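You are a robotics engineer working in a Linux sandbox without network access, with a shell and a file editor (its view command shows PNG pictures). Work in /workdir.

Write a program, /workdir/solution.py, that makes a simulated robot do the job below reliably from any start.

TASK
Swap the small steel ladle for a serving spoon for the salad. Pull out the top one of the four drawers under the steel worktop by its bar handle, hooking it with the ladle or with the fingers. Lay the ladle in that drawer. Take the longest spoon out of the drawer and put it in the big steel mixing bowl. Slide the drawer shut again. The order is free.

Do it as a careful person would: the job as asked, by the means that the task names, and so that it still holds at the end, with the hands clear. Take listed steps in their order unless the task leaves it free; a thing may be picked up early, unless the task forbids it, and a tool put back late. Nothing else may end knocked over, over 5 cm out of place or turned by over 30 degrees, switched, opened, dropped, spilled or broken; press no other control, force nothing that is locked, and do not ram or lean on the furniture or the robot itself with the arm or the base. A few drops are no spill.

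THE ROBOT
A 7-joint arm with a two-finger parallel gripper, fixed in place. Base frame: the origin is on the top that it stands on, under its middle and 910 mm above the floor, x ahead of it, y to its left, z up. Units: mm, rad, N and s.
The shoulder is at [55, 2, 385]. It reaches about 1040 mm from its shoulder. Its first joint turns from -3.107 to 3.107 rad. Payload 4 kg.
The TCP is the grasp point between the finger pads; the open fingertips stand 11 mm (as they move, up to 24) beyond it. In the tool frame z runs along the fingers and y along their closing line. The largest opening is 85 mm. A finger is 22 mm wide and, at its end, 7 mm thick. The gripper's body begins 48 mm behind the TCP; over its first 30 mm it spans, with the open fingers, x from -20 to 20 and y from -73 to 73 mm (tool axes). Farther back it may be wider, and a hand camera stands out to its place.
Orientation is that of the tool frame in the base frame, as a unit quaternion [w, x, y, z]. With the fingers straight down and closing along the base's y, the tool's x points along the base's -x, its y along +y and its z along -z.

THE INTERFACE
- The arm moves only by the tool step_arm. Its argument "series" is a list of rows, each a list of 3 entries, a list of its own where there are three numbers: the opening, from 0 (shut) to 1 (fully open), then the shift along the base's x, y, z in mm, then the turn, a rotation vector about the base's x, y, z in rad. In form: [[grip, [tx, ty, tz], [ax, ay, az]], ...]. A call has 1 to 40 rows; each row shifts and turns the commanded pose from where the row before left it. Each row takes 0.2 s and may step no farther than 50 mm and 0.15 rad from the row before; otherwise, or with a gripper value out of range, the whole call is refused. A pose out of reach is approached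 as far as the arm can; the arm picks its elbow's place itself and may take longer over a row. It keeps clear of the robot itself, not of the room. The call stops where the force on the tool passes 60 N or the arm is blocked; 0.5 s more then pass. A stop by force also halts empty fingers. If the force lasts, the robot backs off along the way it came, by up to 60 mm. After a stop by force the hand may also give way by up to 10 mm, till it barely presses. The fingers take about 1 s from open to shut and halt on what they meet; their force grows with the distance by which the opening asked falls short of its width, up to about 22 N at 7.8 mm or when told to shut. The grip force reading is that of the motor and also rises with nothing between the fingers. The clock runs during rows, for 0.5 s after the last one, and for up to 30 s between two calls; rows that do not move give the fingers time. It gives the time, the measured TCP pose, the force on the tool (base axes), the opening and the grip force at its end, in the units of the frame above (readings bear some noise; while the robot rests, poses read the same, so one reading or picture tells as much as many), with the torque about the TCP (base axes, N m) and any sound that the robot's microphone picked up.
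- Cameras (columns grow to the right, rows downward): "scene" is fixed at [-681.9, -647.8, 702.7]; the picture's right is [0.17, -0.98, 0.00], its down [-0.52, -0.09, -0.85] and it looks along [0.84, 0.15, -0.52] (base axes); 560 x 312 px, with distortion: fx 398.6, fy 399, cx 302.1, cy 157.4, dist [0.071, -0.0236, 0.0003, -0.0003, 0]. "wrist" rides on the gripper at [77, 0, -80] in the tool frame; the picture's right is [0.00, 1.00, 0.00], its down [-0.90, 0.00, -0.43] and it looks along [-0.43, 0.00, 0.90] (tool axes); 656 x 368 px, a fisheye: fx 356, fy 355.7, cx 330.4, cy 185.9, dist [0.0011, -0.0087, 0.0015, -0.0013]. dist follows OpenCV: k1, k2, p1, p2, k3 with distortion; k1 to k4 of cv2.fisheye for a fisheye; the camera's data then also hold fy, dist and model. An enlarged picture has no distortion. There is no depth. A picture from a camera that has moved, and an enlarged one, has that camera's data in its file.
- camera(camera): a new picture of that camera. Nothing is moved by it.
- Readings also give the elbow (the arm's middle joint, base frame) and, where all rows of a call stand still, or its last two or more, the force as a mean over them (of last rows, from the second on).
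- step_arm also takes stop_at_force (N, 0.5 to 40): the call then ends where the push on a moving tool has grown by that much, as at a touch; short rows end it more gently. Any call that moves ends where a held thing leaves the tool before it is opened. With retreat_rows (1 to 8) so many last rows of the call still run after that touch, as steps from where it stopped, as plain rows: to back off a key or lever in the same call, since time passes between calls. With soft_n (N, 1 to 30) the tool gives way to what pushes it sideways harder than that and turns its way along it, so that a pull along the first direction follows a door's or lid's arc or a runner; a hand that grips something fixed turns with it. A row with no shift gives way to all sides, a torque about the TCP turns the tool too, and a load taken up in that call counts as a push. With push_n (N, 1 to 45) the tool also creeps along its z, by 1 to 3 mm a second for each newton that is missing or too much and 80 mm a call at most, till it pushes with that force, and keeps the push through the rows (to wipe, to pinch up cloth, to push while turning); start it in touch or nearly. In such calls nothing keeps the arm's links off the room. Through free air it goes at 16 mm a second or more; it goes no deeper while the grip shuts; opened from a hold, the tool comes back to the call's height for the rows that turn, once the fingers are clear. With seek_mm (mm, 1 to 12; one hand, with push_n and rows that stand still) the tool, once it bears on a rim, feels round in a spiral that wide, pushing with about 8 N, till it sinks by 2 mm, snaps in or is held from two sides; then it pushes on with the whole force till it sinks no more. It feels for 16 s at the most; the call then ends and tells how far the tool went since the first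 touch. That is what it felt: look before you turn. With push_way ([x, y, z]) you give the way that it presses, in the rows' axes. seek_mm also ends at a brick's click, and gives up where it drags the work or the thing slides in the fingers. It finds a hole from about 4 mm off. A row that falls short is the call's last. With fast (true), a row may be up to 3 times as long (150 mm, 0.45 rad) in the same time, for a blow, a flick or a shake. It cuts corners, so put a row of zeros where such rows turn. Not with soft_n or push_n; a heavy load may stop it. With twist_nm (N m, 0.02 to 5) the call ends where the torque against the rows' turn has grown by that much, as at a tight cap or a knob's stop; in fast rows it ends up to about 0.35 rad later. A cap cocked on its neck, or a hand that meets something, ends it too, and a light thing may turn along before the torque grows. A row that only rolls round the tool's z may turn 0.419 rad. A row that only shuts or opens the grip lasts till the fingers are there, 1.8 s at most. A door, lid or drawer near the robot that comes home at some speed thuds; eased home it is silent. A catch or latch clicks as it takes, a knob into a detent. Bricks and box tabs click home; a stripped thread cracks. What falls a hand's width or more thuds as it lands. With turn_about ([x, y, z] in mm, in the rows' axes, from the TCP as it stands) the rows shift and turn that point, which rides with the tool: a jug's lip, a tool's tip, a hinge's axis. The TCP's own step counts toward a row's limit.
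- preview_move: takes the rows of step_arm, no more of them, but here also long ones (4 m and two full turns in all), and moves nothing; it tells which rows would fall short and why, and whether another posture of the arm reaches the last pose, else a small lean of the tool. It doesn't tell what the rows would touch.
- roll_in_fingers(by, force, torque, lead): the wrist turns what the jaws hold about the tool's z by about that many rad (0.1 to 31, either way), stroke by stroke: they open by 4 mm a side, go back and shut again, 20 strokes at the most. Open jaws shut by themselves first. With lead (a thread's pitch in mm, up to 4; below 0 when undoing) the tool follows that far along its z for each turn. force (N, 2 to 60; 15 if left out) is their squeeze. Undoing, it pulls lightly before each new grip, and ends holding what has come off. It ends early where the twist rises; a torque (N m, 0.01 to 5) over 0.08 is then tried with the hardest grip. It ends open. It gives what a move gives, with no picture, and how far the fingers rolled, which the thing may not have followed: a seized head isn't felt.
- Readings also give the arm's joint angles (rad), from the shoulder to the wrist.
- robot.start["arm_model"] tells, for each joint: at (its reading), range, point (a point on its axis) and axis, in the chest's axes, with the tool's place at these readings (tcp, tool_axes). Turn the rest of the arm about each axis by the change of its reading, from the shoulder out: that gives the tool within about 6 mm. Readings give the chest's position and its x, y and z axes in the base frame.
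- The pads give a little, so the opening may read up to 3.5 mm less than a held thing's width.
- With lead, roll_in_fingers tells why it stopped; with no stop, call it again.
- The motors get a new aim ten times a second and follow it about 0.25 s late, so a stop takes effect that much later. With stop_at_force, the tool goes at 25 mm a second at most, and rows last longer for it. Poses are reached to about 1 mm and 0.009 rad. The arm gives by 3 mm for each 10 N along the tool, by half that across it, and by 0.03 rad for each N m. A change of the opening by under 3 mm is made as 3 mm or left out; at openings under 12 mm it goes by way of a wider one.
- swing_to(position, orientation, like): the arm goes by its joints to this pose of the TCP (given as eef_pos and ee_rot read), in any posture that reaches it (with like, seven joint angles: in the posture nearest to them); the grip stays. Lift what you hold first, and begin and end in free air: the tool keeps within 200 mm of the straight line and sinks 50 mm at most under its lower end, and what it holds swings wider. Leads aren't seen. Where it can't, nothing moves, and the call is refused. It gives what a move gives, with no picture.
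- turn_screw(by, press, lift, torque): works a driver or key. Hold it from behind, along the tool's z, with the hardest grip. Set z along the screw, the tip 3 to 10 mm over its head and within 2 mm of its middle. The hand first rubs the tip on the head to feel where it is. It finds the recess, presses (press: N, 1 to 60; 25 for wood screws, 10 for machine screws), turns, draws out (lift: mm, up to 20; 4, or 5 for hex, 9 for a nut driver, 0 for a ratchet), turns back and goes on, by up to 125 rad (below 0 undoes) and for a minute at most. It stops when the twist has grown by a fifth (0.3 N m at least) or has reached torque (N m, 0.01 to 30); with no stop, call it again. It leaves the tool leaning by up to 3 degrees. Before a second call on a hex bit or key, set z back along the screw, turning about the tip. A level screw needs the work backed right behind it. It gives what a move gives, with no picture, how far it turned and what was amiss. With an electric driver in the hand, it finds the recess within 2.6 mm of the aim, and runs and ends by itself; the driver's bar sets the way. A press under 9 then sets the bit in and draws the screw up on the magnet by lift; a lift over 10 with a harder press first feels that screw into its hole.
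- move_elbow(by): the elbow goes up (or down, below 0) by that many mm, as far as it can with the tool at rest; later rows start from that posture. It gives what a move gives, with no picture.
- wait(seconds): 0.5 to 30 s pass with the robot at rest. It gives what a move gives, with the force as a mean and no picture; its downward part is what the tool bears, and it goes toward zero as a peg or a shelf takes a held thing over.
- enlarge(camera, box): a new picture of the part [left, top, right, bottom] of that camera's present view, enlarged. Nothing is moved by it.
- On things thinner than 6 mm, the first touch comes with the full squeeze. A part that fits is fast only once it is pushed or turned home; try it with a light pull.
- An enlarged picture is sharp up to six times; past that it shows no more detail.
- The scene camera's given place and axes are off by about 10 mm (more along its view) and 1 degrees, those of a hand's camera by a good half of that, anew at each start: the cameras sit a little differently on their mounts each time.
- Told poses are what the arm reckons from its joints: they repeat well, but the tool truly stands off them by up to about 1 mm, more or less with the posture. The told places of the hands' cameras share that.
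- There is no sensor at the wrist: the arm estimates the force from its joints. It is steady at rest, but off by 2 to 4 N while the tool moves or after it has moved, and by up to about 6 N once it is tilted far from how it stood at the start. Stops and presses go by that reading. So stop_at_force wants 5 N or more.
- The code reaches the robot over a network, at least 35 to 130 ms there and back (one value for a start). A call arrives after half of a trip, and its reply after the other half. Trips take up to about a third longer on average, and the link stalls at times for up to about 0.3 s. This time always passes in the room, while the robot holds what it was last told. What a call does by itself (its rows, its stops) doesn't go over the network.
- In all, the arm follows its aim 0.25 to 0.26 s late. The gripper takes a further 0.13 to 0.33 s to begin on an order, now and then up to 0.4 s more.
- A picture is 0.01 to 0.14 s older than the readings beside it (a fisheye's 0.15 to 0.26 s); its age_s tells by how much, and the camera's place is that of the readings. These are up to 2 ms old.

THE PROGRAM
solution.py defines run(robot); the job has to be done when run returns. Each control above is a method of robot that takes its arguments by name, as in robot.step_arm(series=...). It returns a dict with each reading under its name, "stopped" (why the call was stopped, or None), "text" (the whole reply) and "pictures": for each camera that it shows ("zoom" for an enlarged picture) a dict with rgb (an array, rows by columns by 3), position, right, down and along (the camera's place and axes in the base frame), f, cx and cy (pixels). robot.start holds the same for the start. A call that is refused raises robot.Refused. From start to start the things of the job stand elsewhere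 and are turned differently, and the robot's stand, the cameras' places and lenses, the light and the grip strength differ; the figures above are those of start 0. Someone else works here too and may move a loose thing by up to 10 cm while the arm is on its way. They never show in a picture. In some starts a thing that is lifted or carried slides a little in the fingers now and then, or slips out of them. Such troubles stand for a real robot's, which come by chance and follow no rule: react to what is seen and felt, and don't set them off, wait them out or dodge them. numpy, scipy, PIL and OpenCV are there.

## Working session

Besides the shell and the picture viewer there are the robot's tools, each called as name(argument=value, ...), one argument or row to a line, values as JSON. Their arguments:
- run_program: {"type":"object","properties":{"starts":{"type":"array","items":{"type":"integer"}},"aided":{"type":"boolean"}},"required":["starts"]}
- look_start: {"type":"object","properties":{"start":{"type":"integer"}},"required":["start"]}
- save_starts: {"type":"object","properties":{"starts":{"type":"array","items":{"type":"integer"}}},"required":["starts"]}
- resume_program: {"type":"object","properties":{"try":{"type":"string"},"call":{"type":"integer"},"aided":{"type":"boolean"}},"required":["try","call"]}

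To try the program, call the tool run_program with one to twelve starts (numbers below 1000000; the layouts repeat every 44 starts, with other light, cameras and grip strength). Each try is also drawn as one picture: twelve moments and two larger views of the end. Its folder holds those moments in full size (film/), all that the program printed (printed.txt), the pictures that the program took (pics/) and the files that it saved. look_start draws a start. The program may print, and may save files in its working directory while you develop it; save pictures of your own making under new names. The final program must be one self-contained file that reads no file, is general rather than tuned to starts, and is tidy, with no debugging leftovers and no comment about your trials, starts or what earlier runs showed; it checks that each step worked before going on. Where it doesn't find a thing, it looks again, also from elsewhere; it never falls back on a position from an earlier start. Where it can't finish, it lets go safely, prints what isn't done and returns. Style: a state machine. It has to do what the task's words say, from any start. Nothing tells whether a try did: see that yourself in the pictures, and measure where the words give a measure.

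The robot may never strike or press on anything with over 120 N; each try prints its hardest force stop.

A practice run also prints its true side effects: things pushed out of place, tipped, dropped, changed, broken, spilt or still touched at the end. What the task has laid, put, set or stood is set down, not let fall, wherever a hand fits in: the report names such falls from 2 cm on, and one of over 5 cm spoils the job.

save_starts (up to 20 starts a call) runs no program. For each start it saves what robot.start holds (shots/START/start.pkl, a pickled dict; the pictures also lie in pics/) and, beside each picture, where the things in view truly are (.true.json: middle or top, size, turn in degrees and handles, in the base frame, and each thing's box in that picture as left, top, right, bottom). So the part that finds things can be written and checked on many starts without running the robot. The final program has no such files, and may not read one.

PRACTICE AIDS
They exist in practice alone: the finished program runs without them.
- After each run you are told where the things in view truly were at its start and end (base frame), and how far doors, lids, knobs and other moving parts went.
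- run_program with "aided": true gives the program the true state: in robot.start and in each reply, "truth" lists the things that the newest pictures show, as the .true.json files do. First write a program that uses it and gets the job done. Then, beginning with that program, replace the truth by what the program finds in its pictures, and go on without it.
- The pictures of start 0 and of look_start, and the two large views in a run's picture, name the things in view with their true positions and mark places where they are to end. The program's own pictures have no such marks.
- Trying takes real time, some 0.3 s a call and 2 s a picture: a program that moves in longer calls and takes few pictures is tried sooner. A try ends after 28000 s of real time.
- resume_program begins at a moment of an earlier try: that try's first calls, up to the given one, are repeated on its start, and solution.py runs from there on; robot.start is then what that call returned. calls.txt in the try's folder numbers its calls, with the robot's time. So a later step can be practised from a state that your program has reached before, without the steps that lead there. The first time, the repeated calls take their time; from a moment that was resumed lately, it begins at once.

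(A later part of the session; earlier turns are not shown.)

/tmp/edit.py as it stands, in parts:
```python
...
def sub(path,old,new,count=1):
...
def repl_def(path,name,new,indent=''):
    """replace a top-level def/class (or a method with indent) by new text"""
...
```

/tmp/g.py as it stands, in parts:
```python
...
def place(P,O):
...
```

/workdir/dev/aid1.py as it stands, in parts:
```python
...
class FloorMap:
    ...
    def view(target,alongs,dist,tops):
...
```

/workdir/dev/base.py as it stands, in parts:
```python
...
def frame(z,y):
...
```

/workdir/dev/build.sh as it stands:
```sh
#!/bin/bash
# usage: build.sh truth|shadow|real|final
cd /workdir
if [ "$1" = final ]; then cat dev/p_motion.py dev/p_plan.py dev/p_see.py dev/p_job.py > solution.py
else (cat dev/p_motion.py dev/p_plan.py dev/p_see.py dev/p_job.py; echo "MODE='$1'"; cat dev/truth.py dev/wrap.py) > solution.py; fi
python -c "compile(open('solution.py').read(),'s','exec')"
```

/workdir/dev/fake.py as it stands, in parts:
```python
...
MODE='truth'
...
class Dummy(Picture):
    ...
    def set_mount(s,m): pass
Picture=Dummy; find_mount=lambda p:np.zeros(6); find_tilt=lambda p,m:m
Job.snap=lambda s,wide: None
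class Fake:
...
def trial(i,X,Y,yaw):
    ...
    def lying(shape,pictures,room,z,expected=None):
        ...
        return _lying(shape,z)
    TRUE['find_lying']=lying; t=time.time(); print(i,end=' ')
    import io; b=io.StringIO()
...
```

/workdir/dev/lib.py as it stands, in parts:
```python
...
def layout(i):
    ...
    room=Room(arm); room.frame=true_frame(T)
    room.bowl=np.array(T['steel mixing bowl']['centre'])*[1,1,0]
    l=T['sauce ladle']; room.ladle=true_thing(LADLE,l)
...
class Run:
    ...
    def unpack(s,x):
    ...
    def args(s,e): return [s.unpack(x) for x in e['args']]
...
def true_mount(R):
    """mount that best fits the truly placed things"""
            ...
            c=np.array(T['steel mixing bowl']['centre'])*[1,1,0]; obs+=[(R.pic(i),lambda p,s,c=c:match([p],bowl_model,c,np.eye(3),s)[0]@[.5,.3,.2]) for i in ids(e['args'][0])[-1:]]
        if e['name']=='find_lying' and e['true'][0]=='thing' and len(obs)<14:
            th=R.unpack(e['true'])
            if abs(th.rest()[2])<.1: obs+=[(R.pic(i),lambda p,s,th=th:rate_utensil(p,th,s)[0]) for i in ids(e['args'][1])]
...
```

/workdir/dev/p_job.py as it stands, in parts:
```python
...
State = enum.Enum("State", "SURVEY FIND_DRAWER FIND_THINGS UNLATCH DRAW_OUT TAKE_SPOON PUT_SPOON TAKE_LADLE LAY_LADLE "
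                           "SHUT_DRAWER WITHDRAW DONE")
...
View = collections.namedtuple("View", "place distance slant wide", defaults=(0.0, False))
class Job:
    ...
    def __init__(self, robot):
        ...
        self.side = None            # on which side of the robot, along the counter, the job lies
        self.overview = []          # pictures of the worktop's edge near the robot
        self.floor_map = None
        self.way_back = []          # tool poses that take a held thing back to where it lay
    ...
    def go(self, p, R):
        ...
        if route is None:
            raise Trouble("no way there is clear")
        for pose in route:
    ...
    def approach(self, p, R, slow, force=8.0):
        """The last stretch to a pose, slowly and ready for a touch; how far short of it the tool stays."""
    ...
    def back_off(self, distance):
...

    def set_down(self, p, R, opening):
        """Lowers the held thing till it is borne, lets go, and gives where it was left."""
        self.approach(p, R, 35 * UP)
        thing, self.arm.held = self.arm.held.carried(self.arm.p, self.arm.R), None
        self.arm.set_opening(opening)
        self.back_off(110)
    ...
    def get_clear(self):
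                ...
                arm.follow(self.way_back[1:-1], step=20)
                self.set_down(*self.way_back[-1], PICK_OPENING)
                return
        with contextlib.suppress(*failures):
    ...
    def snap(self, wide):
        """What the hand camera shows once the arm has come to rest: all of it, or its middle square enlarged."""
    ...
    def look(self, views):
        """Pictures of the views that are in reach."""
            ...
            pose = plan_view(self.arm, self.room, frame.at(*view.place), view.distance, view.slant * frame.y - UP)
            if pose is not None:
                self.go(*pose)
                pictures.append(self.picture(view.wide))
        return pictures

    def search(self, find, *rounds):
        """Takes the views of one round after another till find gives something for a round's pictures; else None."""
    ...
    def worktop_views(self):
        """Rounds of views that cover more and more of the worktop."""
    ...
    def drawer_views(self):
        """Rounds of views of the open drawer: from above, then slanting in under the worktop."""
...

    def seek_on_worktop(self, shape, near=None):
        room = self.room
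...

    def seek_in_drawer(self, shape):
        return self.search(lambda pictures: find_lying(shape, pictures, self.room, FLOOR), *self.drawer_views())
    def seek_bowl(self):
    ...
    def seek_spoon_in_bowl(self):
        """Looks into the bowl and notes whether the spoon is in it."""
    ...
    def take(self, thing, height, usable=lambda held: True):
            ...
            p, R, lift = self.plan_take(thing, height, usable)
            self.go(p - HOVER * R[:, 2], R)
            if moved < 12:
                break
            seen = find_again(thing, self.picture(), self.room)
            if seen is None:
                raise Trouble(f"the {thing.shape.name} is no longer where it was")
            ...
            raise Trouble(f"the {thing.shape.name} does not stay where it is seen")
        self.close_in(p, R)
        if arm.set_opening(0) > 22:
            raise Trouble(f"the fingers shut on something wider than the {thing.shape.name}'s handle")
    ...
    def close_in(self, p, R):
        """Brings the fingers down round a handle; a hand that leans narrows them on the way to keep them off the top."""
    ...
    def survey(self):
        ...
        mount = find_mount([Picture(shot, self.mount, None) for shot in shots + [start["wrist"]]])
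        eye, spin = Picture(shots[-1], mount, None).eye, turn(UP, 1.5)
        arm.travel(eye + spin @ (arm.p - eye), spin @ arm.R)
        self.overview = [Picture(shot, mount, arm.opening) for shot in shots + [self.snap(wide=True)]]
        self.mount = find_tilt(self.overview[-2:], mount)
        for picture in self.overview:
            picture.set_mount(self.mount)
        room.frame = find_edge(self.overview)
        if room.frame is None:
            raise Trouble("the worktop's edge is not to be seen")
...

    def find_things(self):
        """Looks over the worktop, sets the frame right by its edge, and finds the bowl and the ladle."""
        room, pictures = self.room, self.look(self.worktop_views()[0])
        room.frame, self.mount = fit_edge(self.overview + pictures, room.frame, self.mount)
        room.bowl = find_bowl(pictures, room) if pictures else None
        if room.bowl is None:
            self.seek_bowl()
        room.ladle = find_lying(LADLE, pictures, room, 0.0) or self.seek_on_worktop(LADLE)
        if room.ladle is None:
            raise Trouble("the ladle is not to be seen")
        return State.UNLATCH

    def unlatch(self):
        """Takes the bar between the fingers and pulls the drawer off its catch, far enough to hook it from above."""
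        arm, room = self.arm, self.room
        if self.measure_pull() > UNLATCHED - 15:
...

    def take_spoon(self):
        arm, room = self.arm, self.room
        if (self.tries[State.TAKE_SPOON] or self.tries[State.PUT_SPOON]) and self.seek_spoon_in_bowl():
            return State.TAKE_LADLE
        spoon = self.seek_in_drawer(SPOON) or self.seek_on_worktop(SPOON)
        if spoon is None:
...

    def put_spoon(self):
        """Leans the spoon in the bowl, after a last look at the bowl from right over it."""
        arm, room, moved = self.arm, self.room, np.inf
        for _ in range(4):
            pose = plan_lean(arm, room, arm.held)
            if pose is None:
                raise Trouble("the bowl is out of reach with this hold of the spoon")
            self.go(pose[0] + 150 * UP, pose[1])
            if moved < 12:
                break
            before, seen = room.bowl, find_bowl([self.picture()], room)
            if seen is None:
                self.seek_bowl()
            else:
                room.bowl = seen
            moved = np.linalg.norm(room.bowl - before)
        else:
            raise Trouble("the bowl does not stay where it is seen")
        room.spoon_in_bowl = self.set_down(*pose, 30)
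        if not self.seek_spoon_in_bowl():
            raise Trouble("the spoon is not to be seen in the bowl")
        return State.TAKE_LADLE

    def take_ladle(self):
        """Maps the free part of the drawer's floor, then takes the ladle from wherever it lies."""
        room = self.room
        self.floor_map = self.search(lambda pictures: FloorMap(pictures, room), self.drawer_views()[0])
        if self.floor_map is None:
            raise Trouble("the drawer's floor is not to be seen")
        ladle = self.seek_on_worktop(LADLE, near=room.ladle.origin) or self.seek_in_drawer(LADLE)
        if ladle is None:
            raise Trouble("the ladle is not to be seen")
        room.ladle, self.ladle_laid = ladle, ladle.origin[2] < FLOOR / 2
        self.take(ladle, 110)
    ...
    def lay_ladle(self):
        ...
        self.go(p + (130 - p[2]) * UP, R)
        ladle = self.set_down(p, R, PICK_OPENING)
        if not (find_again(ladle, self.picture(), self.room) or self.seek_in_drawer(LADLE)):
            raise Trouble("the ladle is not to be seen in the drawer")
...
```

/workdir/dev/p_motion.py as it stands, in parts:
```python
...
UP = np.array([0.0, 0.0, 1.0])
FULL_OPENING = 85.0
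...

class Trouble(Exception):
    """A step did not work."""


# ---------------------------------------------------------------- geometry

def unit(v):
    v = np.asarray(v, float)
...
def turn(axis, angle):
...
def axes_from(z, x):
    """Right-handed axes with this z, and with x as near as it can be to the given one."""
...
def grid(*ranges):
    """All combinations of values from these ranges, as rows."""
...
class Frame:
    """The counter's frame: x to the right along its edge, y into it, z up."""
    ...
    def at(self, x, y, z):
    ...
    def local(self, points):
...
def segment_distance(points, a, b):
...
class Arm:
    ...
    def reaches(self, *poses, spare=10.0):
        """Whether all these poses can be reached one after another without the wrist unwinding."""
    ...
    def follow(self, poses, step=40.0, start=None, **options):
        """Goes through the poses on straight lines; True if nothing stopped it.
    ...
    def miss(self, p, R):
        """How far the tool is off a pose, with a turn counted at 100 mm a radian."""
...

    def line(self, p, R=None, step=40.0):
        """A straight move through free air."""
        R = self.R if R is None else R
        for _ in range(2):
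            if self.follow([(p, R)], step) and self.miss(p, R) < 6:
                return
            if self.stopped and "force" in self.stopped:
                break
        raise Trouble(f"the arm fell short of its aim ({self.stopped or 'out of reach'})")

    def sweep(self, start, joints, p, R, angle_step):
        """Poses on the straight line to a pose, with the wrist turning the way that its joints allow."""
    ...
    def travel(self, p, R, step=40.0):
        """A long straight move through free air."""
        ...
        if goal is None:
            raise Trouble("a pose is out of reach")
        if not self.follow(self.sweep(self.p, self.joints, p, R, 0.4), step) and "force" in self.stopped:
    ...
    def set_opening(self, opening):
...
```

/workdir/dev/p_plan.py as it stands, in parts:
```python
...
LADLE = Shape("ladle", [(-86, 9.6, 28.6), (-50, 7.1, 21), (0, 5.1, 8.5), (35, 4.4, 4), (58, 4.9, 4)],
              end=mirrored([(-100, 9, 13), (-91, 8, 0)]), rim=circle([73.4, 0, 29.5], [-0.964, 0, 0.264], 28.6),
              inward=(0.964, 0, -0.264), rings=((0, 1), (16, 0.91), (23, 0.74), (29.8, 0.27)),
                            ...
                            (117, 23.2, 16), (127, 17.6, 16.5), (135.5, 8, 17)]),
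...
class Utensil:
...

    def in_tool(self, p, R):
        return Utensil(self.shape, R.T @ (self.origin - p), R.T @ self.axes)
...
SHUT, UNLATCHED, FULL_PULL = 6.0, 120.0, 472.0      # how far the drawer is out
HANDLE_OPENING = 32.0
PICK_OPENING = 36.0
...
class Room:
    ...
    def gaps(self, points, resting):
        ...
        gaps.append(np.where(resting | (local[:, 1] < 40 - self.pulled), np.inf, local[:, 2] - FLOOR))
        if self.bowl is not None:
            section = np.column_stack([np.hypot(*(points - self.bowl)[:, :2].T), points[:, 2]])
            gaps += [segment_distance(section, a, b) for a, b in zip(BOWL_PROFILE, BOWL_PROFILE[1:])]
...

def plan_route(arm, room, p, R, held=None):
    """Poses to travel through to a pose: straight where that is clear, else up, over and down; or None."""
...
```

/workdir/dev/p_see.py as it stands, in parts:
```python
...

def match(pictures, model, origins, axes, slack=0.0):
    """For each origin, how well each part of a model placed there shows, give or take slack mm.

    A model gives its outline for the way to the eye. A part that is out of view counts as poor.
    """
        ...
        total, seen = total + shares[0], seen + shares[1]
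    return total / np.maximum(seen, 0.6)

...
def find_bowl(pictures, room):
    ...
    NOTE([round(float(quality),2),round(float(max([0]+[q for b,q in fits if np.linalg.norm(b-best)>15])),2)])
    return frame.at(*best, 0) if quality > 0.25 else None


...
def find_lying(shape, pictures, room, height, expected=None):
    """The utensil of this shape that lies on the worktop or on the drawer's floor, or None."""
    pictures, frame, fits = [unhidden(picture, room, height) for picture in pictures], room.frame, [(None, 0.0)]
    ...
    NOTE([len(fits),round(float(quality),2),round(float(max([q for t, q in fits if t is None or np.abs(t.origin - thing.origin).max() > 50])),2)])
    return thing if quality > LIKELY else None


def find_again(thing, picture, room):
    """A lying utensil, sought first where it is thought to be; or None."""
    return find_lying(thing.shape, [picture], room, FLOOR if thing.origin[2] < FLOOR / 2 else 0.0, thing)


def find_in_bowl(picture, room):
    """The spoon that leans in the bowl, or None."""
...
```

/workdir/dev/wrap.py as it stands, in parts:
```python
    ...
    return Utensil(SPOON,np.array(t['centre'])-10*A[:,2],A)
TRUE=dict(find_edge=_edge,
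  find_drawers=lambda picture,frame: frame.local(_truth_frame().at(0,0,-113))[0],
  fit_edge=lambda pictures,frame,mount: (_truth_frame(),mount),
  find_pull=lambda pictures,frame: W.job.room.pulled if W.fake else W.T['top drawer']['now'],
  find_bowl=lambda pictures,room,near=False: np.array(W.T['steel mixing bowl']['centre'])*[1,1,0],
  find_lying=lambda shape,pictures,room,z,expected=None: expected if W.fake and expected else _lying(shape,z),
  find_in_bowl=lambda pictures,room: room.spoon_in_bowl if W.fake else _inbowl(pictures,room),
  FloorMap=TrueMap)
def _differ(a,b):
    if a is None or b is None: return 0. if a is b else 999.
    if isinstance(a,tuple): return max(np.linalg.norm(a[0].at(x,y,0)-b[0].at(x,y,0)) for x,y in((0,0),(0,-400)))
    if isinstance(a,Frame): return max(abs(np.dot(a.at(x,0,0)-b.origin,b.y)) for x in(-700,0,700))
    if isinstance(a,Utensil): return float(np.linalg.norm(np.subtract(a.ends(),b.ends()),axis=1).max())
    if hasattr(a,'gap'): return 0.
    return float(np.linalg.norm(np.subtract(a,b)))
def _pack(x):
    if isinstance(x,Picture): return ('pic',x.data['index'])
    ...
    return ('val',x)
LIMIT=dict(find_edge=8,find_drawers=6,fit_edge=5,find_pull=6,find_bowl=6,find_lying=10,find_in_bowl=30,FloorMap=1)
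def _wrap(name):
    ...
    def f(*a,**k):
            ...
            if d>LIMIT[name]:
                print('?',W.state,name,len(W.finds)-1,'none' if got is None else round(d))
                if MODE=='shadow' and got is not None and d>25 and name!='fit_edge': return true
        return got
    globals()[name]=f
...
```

```bash
cd /workdir; cat > /tmp/a.py <<'E'
exec(open('/workdir/dev/lib.py').read())
def fit2(pictures,frame):
    vary=lambda a,o: Frame(frame.at(0,o,0),turn(UP,a)@frame.y)
    best=np.zeros(2)
    for slack in (3.0,1.5,0.7): best,_=climb(lambda x:rate_edge(pictures,vary(*x),0.,slack).mean(),best,slack*np.array([.002,1]))
    return vary(*best)
for r in open('dev/R12').read().split():
    R=Run(r); m=true_mount(R); R.mount=R.mount.copy(); R.mount[5]=m[5]+np.random.RandomState(R.start).choice([-.003,.003]); P=R.args(R.finds[2])[0]
    f=find_edge(P[:4]); f=Frame(f.at(f.local(R.F.origin)[0],0,0),f.y)
    err=lambda a:(round(float(R.F.local(a.origin)[1]),1),round(float(1000*a.y@R.F.x),1))
    print(R.start,err(f),'all',err(fit2(P,f)),'inside',err(fit2([p for p in P if f.local(p.eye)[1]>30],f)),'zoom',err(fit2(P[4:],f)))
E
timeout 570 python /tmp/a.py
```

```text
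100 (-0.3, 4.8) all (-1.1, -8.8) inside (1.7, -3.4) zoom (2.1, -2.6)
101 (-2.3, 5.2) all (-1.5, 3.3) inside (-1.4, 3.4) zoom (-1.2, 3.5)
102 (-3.8, -8.2) all (-2.6, -9.5) inside (1.6, -2.4) zoom (1.7, -2.0)
103 (-0.0, 0.4) all (0.5, -0.6) inside (1.8, 1.5) zoom (2.2, 1.7)
104 (-3.4, 3.1) all (-3.2, 1.5) inside (-1.1, 2.0) zoom (-1.2, 1.9)
105 (0.8, -5.2) all (0.8, -2.1) inside (1.4, -1.5) zoom (1.4, -1.5)
91 (-0.5, -2.7) all (-0.9, -0.8) inside (-0.8, -0.8) zoom (-0.9, -0.3)
93 (-3.3, 5.9) all (-2.3, 2.2) inside (-2.1, 2.2) zoom (-2.2, 0.8)
94 (-0.7, 2.3) all (-1.1, 2.7) inside (-0.9, 2.6) zoom (-1.0, 2.2)
96 (0.4, -2.4) all (-0.3, -1.2) inside (-0.2, -0.5) zoom (-0.3, -0.5)
98 (0.1, 7.6) all (-0.8, -3.1) inside (0.5, 0.2) zoom (0.8, 0.6)
99 (1.7, 11.8) all (1.0, 0.2) inside (2.3, 2.0) zoom (3.1, 3.1)
```

```bash
cd /workdir; cat > /tmp/a.py <<'E'
exec(open('/workdir/dev/lib.py').read())
seen={}
for i in range(44):
    arm,room=layout(i); F=room.frame; key=tuple(np.round(F.local(arm.shoulder)[:2]/5).astype(int)*5)
    if key in seen: seen[key].append(i); continue
    seen[key]=[i]; mv=HandleMoves(arm,room)
    def hook(lean,slope,off,pl):
        R=axes_from(mv.way(lean,slope),-F.y); return mv.bar(off,pl)-17*R[:,0]-11*R[:,2],R
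    def far(f): return next((int(pl) for pl in np.arange(480,200,-5) if arm.reaches(f(pl),spare=4)),0)
    def clr(lean,slope):
        room.pulled=400; p,R=hook(lean,slope,52,400); return round(room.clearance(p,R,0))
    seen[key].append(dict(now=int(mv.longest_pull()),hook=[far(lambda pl:hook(l,s,52,pl)) for l,s in((.45,.05),(.7,.05),(.85,.05),(.7,-.1))],push=[far(lambda pl:mv.push(l,pl,9)) for l in(.35,.7,.9)]))
    if len(seen)==1: print([clr(l,s) for l,s in((.45,.05),(.7,.05),(.85,.05),(.7,-.1))],arm.hand,arm.upper+arm.fore)
for k,v in seen.items():
    if v[1]['now']<465: print([int(x) for x in k],[v[0]]+v[2:],v[1])
E
timeout 570 python /tmp/a.py
```

```text
[5, -10, -11, -9] 309.50012924068386 735.2202365876153
[-610, 160] [0, 34] {'now': 404, 'hook': [405, 435, 440, 470], 'push': [375, 415, 415]}
[-590, 170] [3, 20] {'now': 408, 'hook': [410, 435, 440, 470], 'push': [380, 415, 415]}
[-660, 160] [4, 18, 32] {'now': 364, 'hook': [365, 400, 410, 435], 'push': [335, 385, 390]}
[-640, 120] [5, 8] {'now': 420, 'hook': [420, 455, 460, 480], 'push': [390, 440, 440]}
[-590, 120] [6, 13, 25, 26, 29, 36, 40] {'now': 460, 'hook': [460, 480, 480, 480], 'push': [430, 465, 465]}
[-555, 210] [9, 23, 38] {'now': 388, 'hook': [385, 410, 410, 445], 'push': [360, 390, 385]}
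[590, 120] [10, 11, 19] {'now': 460, 'hook': [460, 480, 480, 480], 'push': [430, 465, 465]}
[-560, 160] [16] {'now': 436, 'hook': [435, 460, 460, 480], 'push': [410, 440, 435]}
[-660, 125] [22] {'now': 400, 'hook': [400, 435, 445, 470], 'push': [370, 420, 425]}
[605, 160] [24] {'now': 404, 'hook': [405, 435, 440, 470], 'push': [375, 415, 415]}
[-605, 160] [27] {'now': 404, 'hook': [405, 435, 440, 470], 'push': [375, 415, 415]}
[-600, 110] [28] {'now': 464, 'hook': [460, 480, 480, 480], 'push': [435, 470, 470]}
[-690, 120] [37] {'now': 376, 'hook': [375, 420, 430, 455], 'push': [345, 405, 410]}
```

```bash
cd /workdir; cat > /tmp/a.py <<'E'
exec(open('/workdir/dev/edit.py').read())
I='    '
sub(M,'''class Trouble(Exception):
    """A step did not work."""
''','''class Trouble(Exception):
    """A step did not work."""


class OutOfReach(Trouble):
    """The arm cannot get to a pose."""
''')
repl_def(M,'line','''
    def line(self, p, R=None, step=40.0):
        """A straight move through free air."""
        R = self.R if R is None else R
        for _ in range(2):
            if self.follow([(p, R)], step) and self.miss(p, R) < 6:
                return
            if self.stopped and "force" in self.stopped:
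                raise Trouble("the arm met something on its way")
        raise OutOfReach("the arm fell short of its aim")
''',I)
sub(M,'raise Trouble("a pose is out of reach")','raise OutOfReach("a pose is out of reach")')
sub(J,'raise Trouble("no way there is clear")','raise OutOfReach("no way there is clear")')
sub(P,'''        if self.bowl is not None:
            section''','''        gaps.append(segment_distance(points, self.arm.shoulder * [1, 1, 0], self.arm.shoulder) - COLUMN_RADIUS)
        if self.bowl is not None:
            section''')
sub(P,"HANDLE_OPENING = 32.0","COLUMN_RADIUS = 65.0        # the arm's own foot\nHANDLE_OPENING = 32.0")
sub(P,'''def plan_route(''','''def plan_close_view(arm, room, p, R):
    """A pose over a grasp, moved to the camera's side where there is room, so that the whole utensil is in view."""
    hover = p - HOVER * R[:, 2]
    return next((point for point in (hover + ahead * R[:, 0] for ahead in (55, 25))
                 if arm.reaches((point, R)) and room.clearance(point, R, FULL_OPENING) > 10), hover), R


def plan_route(''')
repl_def(S,'find_tilt','''
def find_turn(ahead, spun, aside, mount):
    """The mount with the turn that makes pictures from one spot agree: one downwards, one spun round, one to the side."""
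    points = (ahead.eye * [1, 1, 0] + grid((-360, 360, 4), (-360, 360, 4), (0, 1))).reshape(180, 180, 3)

    def likeness(other, angles):
        views = []
        for picture in (ahead, other):
            picture.set_mount([*mount[:3], *angles])
            views.append(picture.sample(picture.texture * picture.fields[0][..., 2], *picture.project(points)))
        a, b = (view * (views[0] * views[1] != 0) for view in views)
        return np.sum(a * b) / np.sqrt(np.sum(a * a) * np.sum(b * b) + 1e-9)

    tilts = grid((-0.033, 0.034, 0.003), (-0.033, 0.034, 0.003))
    tilt, _ = climb(lambda x: likeness(spun, [*x, 0]), max(tilts, key=lambda x: likeness(spun, [*x, 0])), [0.001] * 2)
    roll = max(np.arange(-0.035, 0.035, 0.0005), key=lambda x: likeness(aside, [*tilt, x]))
    NOTE([mount[5], likeness(spun, [*tilt, roll]), likeness(aside, [*tilt, roll])])
    return np.array([*mount[:3], *tilt, roll])
''')
repl_def(S,'fit_edge','''
def fit_edge(pictures, frame):
    """The frame, shifted and turned to where the worktop's edge shows in pictures taken from over the top."""
    def moved(angle, offset):
        return Frame(frame.at(0, offset, 0), turn(UP, angle) @ frame.y)

    best = np.zeros(2)
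    for slack in (3.0, 1.5, 0.7):
        best, _ = climb(lambda x: rate_edge(pictures, moved(*x), 0.0, slack).mean(), best, [0.002 * slack, slack])
    return moved(*best)
''')
sub(S,'"""The utensil of this shape that lies on the worktop or on the drawer\'s floor, or None."""','"""The likeliest utensil of this shape on the worktop or on the drawer\'s floor, and how well it shows."""')
sub(S,"    return thing if quality > LIKELY else None\n","    return thing, quality\n")
repl_def(S,'find_again','''
def find_again(thing, picture, room):
    """A lying utensil, sought first where it is thought to be; or None."""
    seen, quality = find_lying(thing.shape, [picture], room, thing.ground(), thing)
    return seen if quality > LIKELY else None
''')
sub(P,'''    def in_tool(self''','''    def ground(self):
        """The height of the top that a lying utensil is on: the drawer's floor or the worktop."""
        return FLOOR if self.origin[2] < FLOOR / 2 else 0.0

    def in_tool(self''')
sub(J,'''            if pose is not None:
                self.go(*pose)
                pictures.append(self.picture(view.wide))
''','''            if pose is not None:
                with contextlib.suppress(OutOfReach):
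                    self.go(*pose)
                    pictures.append(self.picture(view.wide))
''')
repl_def(J,'seek_on_worktop','''
    def seek(self, shape, *rounds):
        """A lying utensil: the first that surely shows in these rounds of views, else the likeliest; or None."""
        best = (None, LIKELY)
        for views in rounds:
            best = highest([best, find_lying(shape, self.look(views), self.room, views[0].place[2])])
            if best[1] > SURE:
                break
        return best[0]
''',I)
repl_def(J,'seek_in_drawer','',I)
sub(J,"        self.overview = []          # pictures of the worktop's edge near the robot\n","")
sub(J,'''        eye, spin = Picture(shots[-1], mount, None).eye, turn(UP, 1.5)
        arm.travel(eye + spin @ (arm.p - eye), spin @ arm.R)
        self.overview = [Picture(shot, mount, arm.opening) for shot in shots + [self.snap(wide=True)]]
        self.mount = find_tilt(self.overview[-2:], mount)
        for picture in self.overview:
            picture.set_mount(self.mount)
        room.frame = find_edge(self.overview)
''','''        eye, p, R = Picture(shots[-1], mount, None).eye, arm.p, arm.R
        for spin in (turn(out, 0.65 * np.sign(arm.joints[0])), turn(UP, 1.5)):
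            arm.travel(eye + spin @ (p - eye), spin @ R)
            shots.append(self.snap(wide=True))
        *downwards, aside, spun = (Picture(shot, mount, arm.opening) for shot in shots)
        self.mount = find_turn(downwards[-1], spun, aside, mount)
        for picture in downwards + [spun]:
            picture.set_mount(self.mount)
        room.frame = find_edge(downwards + [spun])
''')
repl_def(J,'find_things','''
    def find_things(self):
        """Looks over the worktop, sets the frame right by its edge, and finds the bowl and the ladle."""
        room, pictures = self.room, self.look(self.worktop_views()[0])
        if pictures:
            room.frame = fit_edge(pictures, room.frame)
            room.bowl = find_bowl(pictures, room)
        if room.bowl is None:
            self.seek_bowl()
        ladle, quality = find_lying(LADLE, pictures, room, 0.0)
        room.ladle = ladle if quality > SURE else self.seek(LADLE, *self.worktop_views())
        if room.ladle is None:
            raise Trouble("the ladle is not to be seen")
        return State.UNLATCH
''',I)
sub(J,"self.seek_in_drawer(SPOON) or self.seek_on_worktop(SPOON)","self.seek(SPOON, *self.drawer_views(), *self.worktop_views())")
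sub(J,'''        self.floor_map = self.search(lambda pictures: FloorMap(pictures, room), self.drawer_views()[0])
''','''        from_above, *slanting = self.drawer_views()
        self.floor_map = self.search(lambda pictures: FloorMap(pictures, room), from_above)
''')
sub(J,'''        ladle = self.seek_on_worktop(LADLE, near=room.ladle.origin) or self.seek_in_drawer(LADLE)
''','''        last_seen = View((*room.frame.local(room.ladle.origin)[:2], room.ladle.ground()), 420)
        ladle = self.seek(LADLE, [last_seen], from_above, *self.worktop_views(), *slanting)
''')
sub(J,"ladle, ladle.origin[2] < FLOOR / 2","ladle, ladle.ground() == FLOOR")
sub(J,"or self.seek_in_drawer(LADLE)):","or self.seek(LADLE, *self.drawer_views())):")
sub(J,'''            self.go(p - HOVER * R[:, 2], R)
            if moved < 12:
                break
''','''            if moved < 12:
                break
            self.go(*plan_close_view(arm, self.room, p, R))
''')
sub(J,'''        self.close_in(p, R)
''','''        self.go(p - HOVER * R[:, 2], R)
        self.close_in(p, R)
''')
Wp='/workdir/dev/wrap.py'
sub(Wp,"fit_edge=lambda pictures,frame,mount: (_truth_frame(),mount),","fit_edge=lambda pictures,frame: _truth_frame(),")
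sub(Wp,"expected=None: expected if W.fake and expected else _lying(shape,z),","expected=None: _q(expected if W.fake and expected else _lying(shape,z)),")
sub(Wp,"TRUE=dict(","def _q(t): return t,float(t is not None)\nTRUE=dict(")
sub(Wp,"    if isinstance(a,tuple): return max(np.linalg.norm(a[0].at(x,y,0)-b[0].at(x,y,0)) for x,y in((0,0),(0,-400)))\n","    if isinstance(a,tuple): return _differ(a[0] if a[1]>(LIKELY if b[0] else SURE) else None,b[0])\n")
sub(Wp,"                if MODE=='shadow' and got is not None and d>25 and name!='fit_edge': return true\n","")
sub(Wp,"find_edge=8,","find_edge=12,")
F='/workdir/dev/fake.py'
sub(F,"find_tilt=lambda p,m:m","find_turn=lambda a,b,c,m:m")
sub(F,"TRUE['find_lying']=lying;","TRUE['find_lying']=lambda *a:_q(lying(*a));")
sub('/workdir/dev/lib.py',"if e['name']=='find_lying' and e['true'][0]=='thing' and len(obs)<14:\n            th=R.unpack(e['true'])","if e['name']=='find_lying' and len(obs)<14 and first(R.unpack(e['true'])) is not None:\n            th=first(R.unpack(e['true']))")
open('/workdir/dev/lib.py','a').write("def first(x): return x[0] if isinstance(x,(list,tuple)) else x\n")
E
python /tmp/a.py; grep -n "def seek_bowl" -B3 dev/p_job.py; timeout 500 python dev/fake.py "[22,4,9,24]"; dev/build.sh shadow; cat > /tmp/a.py <<'E'
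exec(open('/workdir/dev/lib.py').read())
for n,st in(('find_bowl','put_spoon'),('find_bowl','find_things'),('find_drawers',''),('find_pull',''),('find_in_bowl','')):
    print(n,st,[np.round(e['notes'][0],2).tolist() for r in open('dev/R12').read().split() for e in Run(r).finds if e['name']==n and st in e['state']][:26])
E
python /tmp/a.py
```

```text
158-                break
159-        return best[0]
160-
161:    def seek_bowl(self):
22 ['Done.'] ['survey'] 681 2
4 ['Done.'] ['shut_drawer'] 655 3
9 ['Done.'] ['survey'] 661 2
24 ['Done.'] [] 698 3
find_bowl put_spoon [[0.53, 0.0], [0.75, 0.0], [0.34, 0.18], [0.72, 0.0], [0.53, 0.18], [0.5, 0.23], [0.71, 0.0], [0.51, 0.13], [0.63, 0.0], [0.3, 0.12], [0.72, 0.0], [0.26, 0.1], [0.64, 0.0], [0.46, 0.21], [0.73, 0.0], [0.22, 0.15], [0.58, 0.0], [0.67, 0.0], [0.31, 0.19], [0.75, 0.0], [0.2, 0.17], [0.5, 0.14], [0.65, 0.0], [0.25, 0.11], [0.69, 0.0]]
find_bowl find_things [[0.74, 0.0], [0.73, 0.0], [0.71, 0.0], [0.63, 0.19], [0.66, 0.0], [0.6, 0.17], [0.72, 0.0], [0.75, 0.0], [0.63, 0.0], [0.74, 0.0], [0.65, 0.0], [0.73, 0.0]]
find_drawers  [[0.4, 0.16, 0.11], [0.36, 0.14, 0.13], [0.39, 0.14, 0.12], [0.4, 0.17, 0.16], [0.37, 0.15, 0.13], [0.34, 0.12, 0.12], [0.37, 0.13, 0.12], [0.4, 0.14, 0.13], [0.37, 0.15, 0.14], [0.39, 0.15, 0.12], [0.4, 0.18, 0.14], [0.46, 0.2, 0.16]]
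find_pull  [[0.7, 0.16], [0.52, 0.13], [0.45, 0.17], [0.48, 0.13], [0.7, 0.15], [0.57, 0.17], [0.53, 0.11], [0.54, 0.23], [0.59, 0.13], [0.6, 0.15], [0.66, 0.14], [0.56, 0.11], [0.61, 0.11], [0.63, 0.13], [0.67, 0.14], [0.66, 0.17], [0.53, 0.11], [0.63, 0.15], [0.63, 0.11], [0.65, 0.16], [0.59, 0.16], [0.53, 0.11], [0.62, 0.18], [0.63, 0.11], [0.62, 0.16], [0.56, 0.16]]
find_in_bowl  [0.72, 0.73, 0.63, 0.65, 0.7, 0.73, 0.61, 0.66, 0.7, 0.68, 0.54, 0.52, 0.68, 0.76, 0.1, 0.1, 0.11, 0.1, 0.11, 0.08, 0.1, 0.09, 0.09, 0.11, 0.66, 0.71]
```

```bash
cd /workdir; cat > /tmp/a.py <<'E'
exec(open('/workdir/dev/lib.py').read())
for r in open('dev/R12').read().split()+open('dev/R8').read().split():
    R=Run(r); last=None
    for i,p in enumerate(R.pics):
        t=p['T'].get('steel mixing bowl')
        if t:
            if last is not None and np.linalg.norm(np.subtract(t['centre'],last))>4: print(R.start,i,p['state'],p['call'],last,t['centre'],'prev pic call',R.pics[i-1]['call'])
            last=t['centre']
E
python /tmp/a.py; python dev/sp.py 021_start102 _spoon 62 86
```

```text
102 7 unlatch 24 [680.0, -40.0, 63.0] [775.0, -72.0, 63.0] prev pic call 21
62 {n=3,d=[7,1,-0],g=1.0} -> t143.6 [564.5,199,4.3] F[-1.1,-1.1,0.3] o85.2
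63 {n=1,d=[0,0,0],g=0.42} -> t145.2 [564.7,199.1,4.5] F[-1.2,-0.5,0.1] o36.4
64 {n=5,d=[9,-13,-68],g=0.42} -> t146.8 [573.4,186.4,-64.1] F[-0.3,-1.1,-0.3] o36.4
65 {saf=8,n=14,d=[8,-11,-58],g=0.42} -> t150.2 [581.7,175.9,-121.5] F[0,-0.6,1.3] o36.4
66 {n=1,d=[0,0,0],g=0.0} -> t151.7 [581.7,175.9,-121.6] F[-0.4,-0.7,1.3] o9.2
67 {n=7,d=[-0,-0,34],g=0.0} -> t153.7 [580.6,175.9,-87.5] F[1.8,-1.4,-0.1] o9.2
68 {n=15,d=[-116,-24,258],g=0.0} -> t157.3 [464.2,151.1,169.2] F[0.3,-1.6,-1.7] o9.2
69 {n=40,d=[186,-195,61],g=0.0} -> t166.0 [652,-45.4,228.9] F[-1.2,-0.7,-1.1] o9.2
70 {n=10,d=[37,-39,12],g=0.0} -> t168.5 [690,-84.3,241.4] F[-1.2,-1.8,-1.2] o9.2
71 swing_to {position=[687.56,-82.31,241.99],orientation=[0.14,0.75,-0.59,0.26],like=[0.14,0.81,0,1.37,0.75,0.94,-1.93]} -> t173.8 [687.5,-81.8,242.4] F[-1.8,0.4,-0.4] o9.2
73 enlarge pic 13
74 {n=6,d=[87,-32,-0],g=0.0} -> t178.1 [774.6,-114.4,242.2] F[-0.5,-1.1,-1.9] o9.2
76 enlarge pic 14
77 {n=7,d=[-0,0,-115],g=0.0} -> t182.2 [774.1,-114.7,126.3] F[0.5,-2.2,-0.9] o9.2
78 {saf=8,n=9,d=[0,1,-34],g=0.0} -> t184.6 [774.9,-113.7,92.5] F[-0.1,0,1] o9.2
79 {n=1,d=[0,0,0],g=0.35} -> t186.0 [774.9,-113.7,92.5] F[0,-0.2,2] o30.0
80 {n=7,d=[-14,61,90],g=0.35} -> t187.9 [760.5,-52.9,183.4] F[-0.2,-0.7,-0.3] o30.0
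81 {n=1,d=[0,0,0],g=1.0} -> t189.7 [760.5,-52.9,183.2] F[0,-0.7,-0.3] o85.2
82 {n=11,d=[-19,15,242],g=1.0} -> t192.6 [742.1,-37.8,425.6] F[0.2,-0.9,-0.9] o85.2
84 enlarge pic 15
```

```bash
cd /workdir; cat > /tmp/a.py <<'E'
exec(open('/workdir/dev/edit.py').read())
I='    '
sub(S,"def match(pictures, model, origins, axes, slack=0.0):","def match(pictures, model, origins, axes, slack=0.0, least_seen=0.6):")
sub(S,"A part that is out of view counts as poor.","A part counts as poorer where less than the share\n    least_seen of it is in view.")
sub(S,"np.maximum(seen, 0.6)","np.maximum(seen, least_seen)")
sub(S,"return frame.at(*best, 0) if quality > 0.25 else None\n",'''return frame.at(*best, 0) if quality > 0.35 else None


def bowl_shows(picture, room):
    """Whether the bowl's rim, of which little may be in view, runs where it is thought to be."""
    shifts = grid((-6, 7, 2), (-6, 7, 2), (0, 1))
    quality = match([picture], bowl_model, room.bowl + shifts, np.eye(3), 1.5, least_seen=0.12)[:, :2].mean(axis=1).max()
    NOTE(quality)
    return quality > 0.3
''')
repl_def(J,'set_down','''
    def let_go(self, opening):
        """Lets go of the held thing, draws the hand back, and gives where the thing was left."""
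        thing, self.arm.held = self.arm.held.carried(self.arm.p, self.arm.R), None
        self.arm.set_opening(opening)
        self.back_off(110)
        self.arm.set_opening(FULL_OPENING)
        return thing
''',I)
sub(J,"                self.set_down(*self.way_back[-1], PICK_OPENING)\n","                self.approach(*self.way_back[-1], 35 * UP)\n                self.let_go(PICK_OPENING)\n")
sub(J,"        ladle = self.set_down(p, R, PICK_OPENING)\n","        self.approach(p, R, 35 * UP)\n        ladle = self.let_go(PICK_OPENING)\n")
sub(J,"if (self.tries[State.TAKE_SPOON] or self.tries[State.PUT_SPOON]) and self.seek_spoon_in_bowl():","if self.seek_spoon_in_bowl():")
sub(J,'''    def take_spoon(self):
''','''    def take_spoon(self):
        """Looks where the bowl is by now and that it is empty, then takes the spoon from wherever it lies."""
''')
repl_def(J,'put_spoon','''
    def put_spoon(self):
        """Leans the spoon in the bowl; looks from over the bowl, and again before letting go, that it has stayed."""
        def stayed():
            return moved < 6 or bowl_shows(self.picture(wide=True), room)

        arm, room, moved = self.arm, self.room, np.inf
        for _ in range(4):
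            pose = plan_lean(arm, room, arm.held)
            if pose is None:
                raise Trouble("the bowl is out of reach with this hold of the spoon")
            p, R = pose
            self.go(p + 150 * UP, R)
            if stayed():
                if self.approach(p, R, 110 * UP) < 40 and stayed():
                    break
                arm.line(p + 150 * UP, R, step=15)
            before = room.bowl
            self.seek_bowl()
            moved = np.linalg.norm(room.bowl - before)
        else:
            raise Trouble("the spoon does not go into the bowl")
        room.spoon_in_bowl = self.let_go(30)
        if not self.seek_spoon_in_bowl():
            raise Trouble("the spoon is not to be seen in the bowl")
        return State.TAKE_LADLE
''',I)
Wp='/workdir/dev/wrap.py'
sub(Wp,"  FloorMap=TrueMap)","  bowl_shows=lambda picture,room: bool(np.linalg.norm(np.array(W.T['steel mixing bowl']['centre'][:2])-room.bowl[:2])<10),\n  FloorMap=TrueMap)")
sub(Wp,"FloorMap=1)","FloorMap=1,bowl_shows=.5)")
sub(Wp,"    if hasattr(a,'gap'): return 0.\n","    if hasattr(a,'gap'): return 0.\n    if isinstance(b,bool): return float(bool(a)!=b)\n")
sub(Wp,"print('?',W.state,name,len(W.finds)-1,'none' if got is None else round(d))","print('?',W.state,name,len(W.finds)-1,'none' if got is None else round(d),np.round(e['notes'][-1],2) if e['notes'] else '')")
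E
python /tmp/a.py; timeout 500 python dev/fake.py "[24]"; dev/build.sh shadow
```

```text
24 ['Done.'] [] 732 3
```

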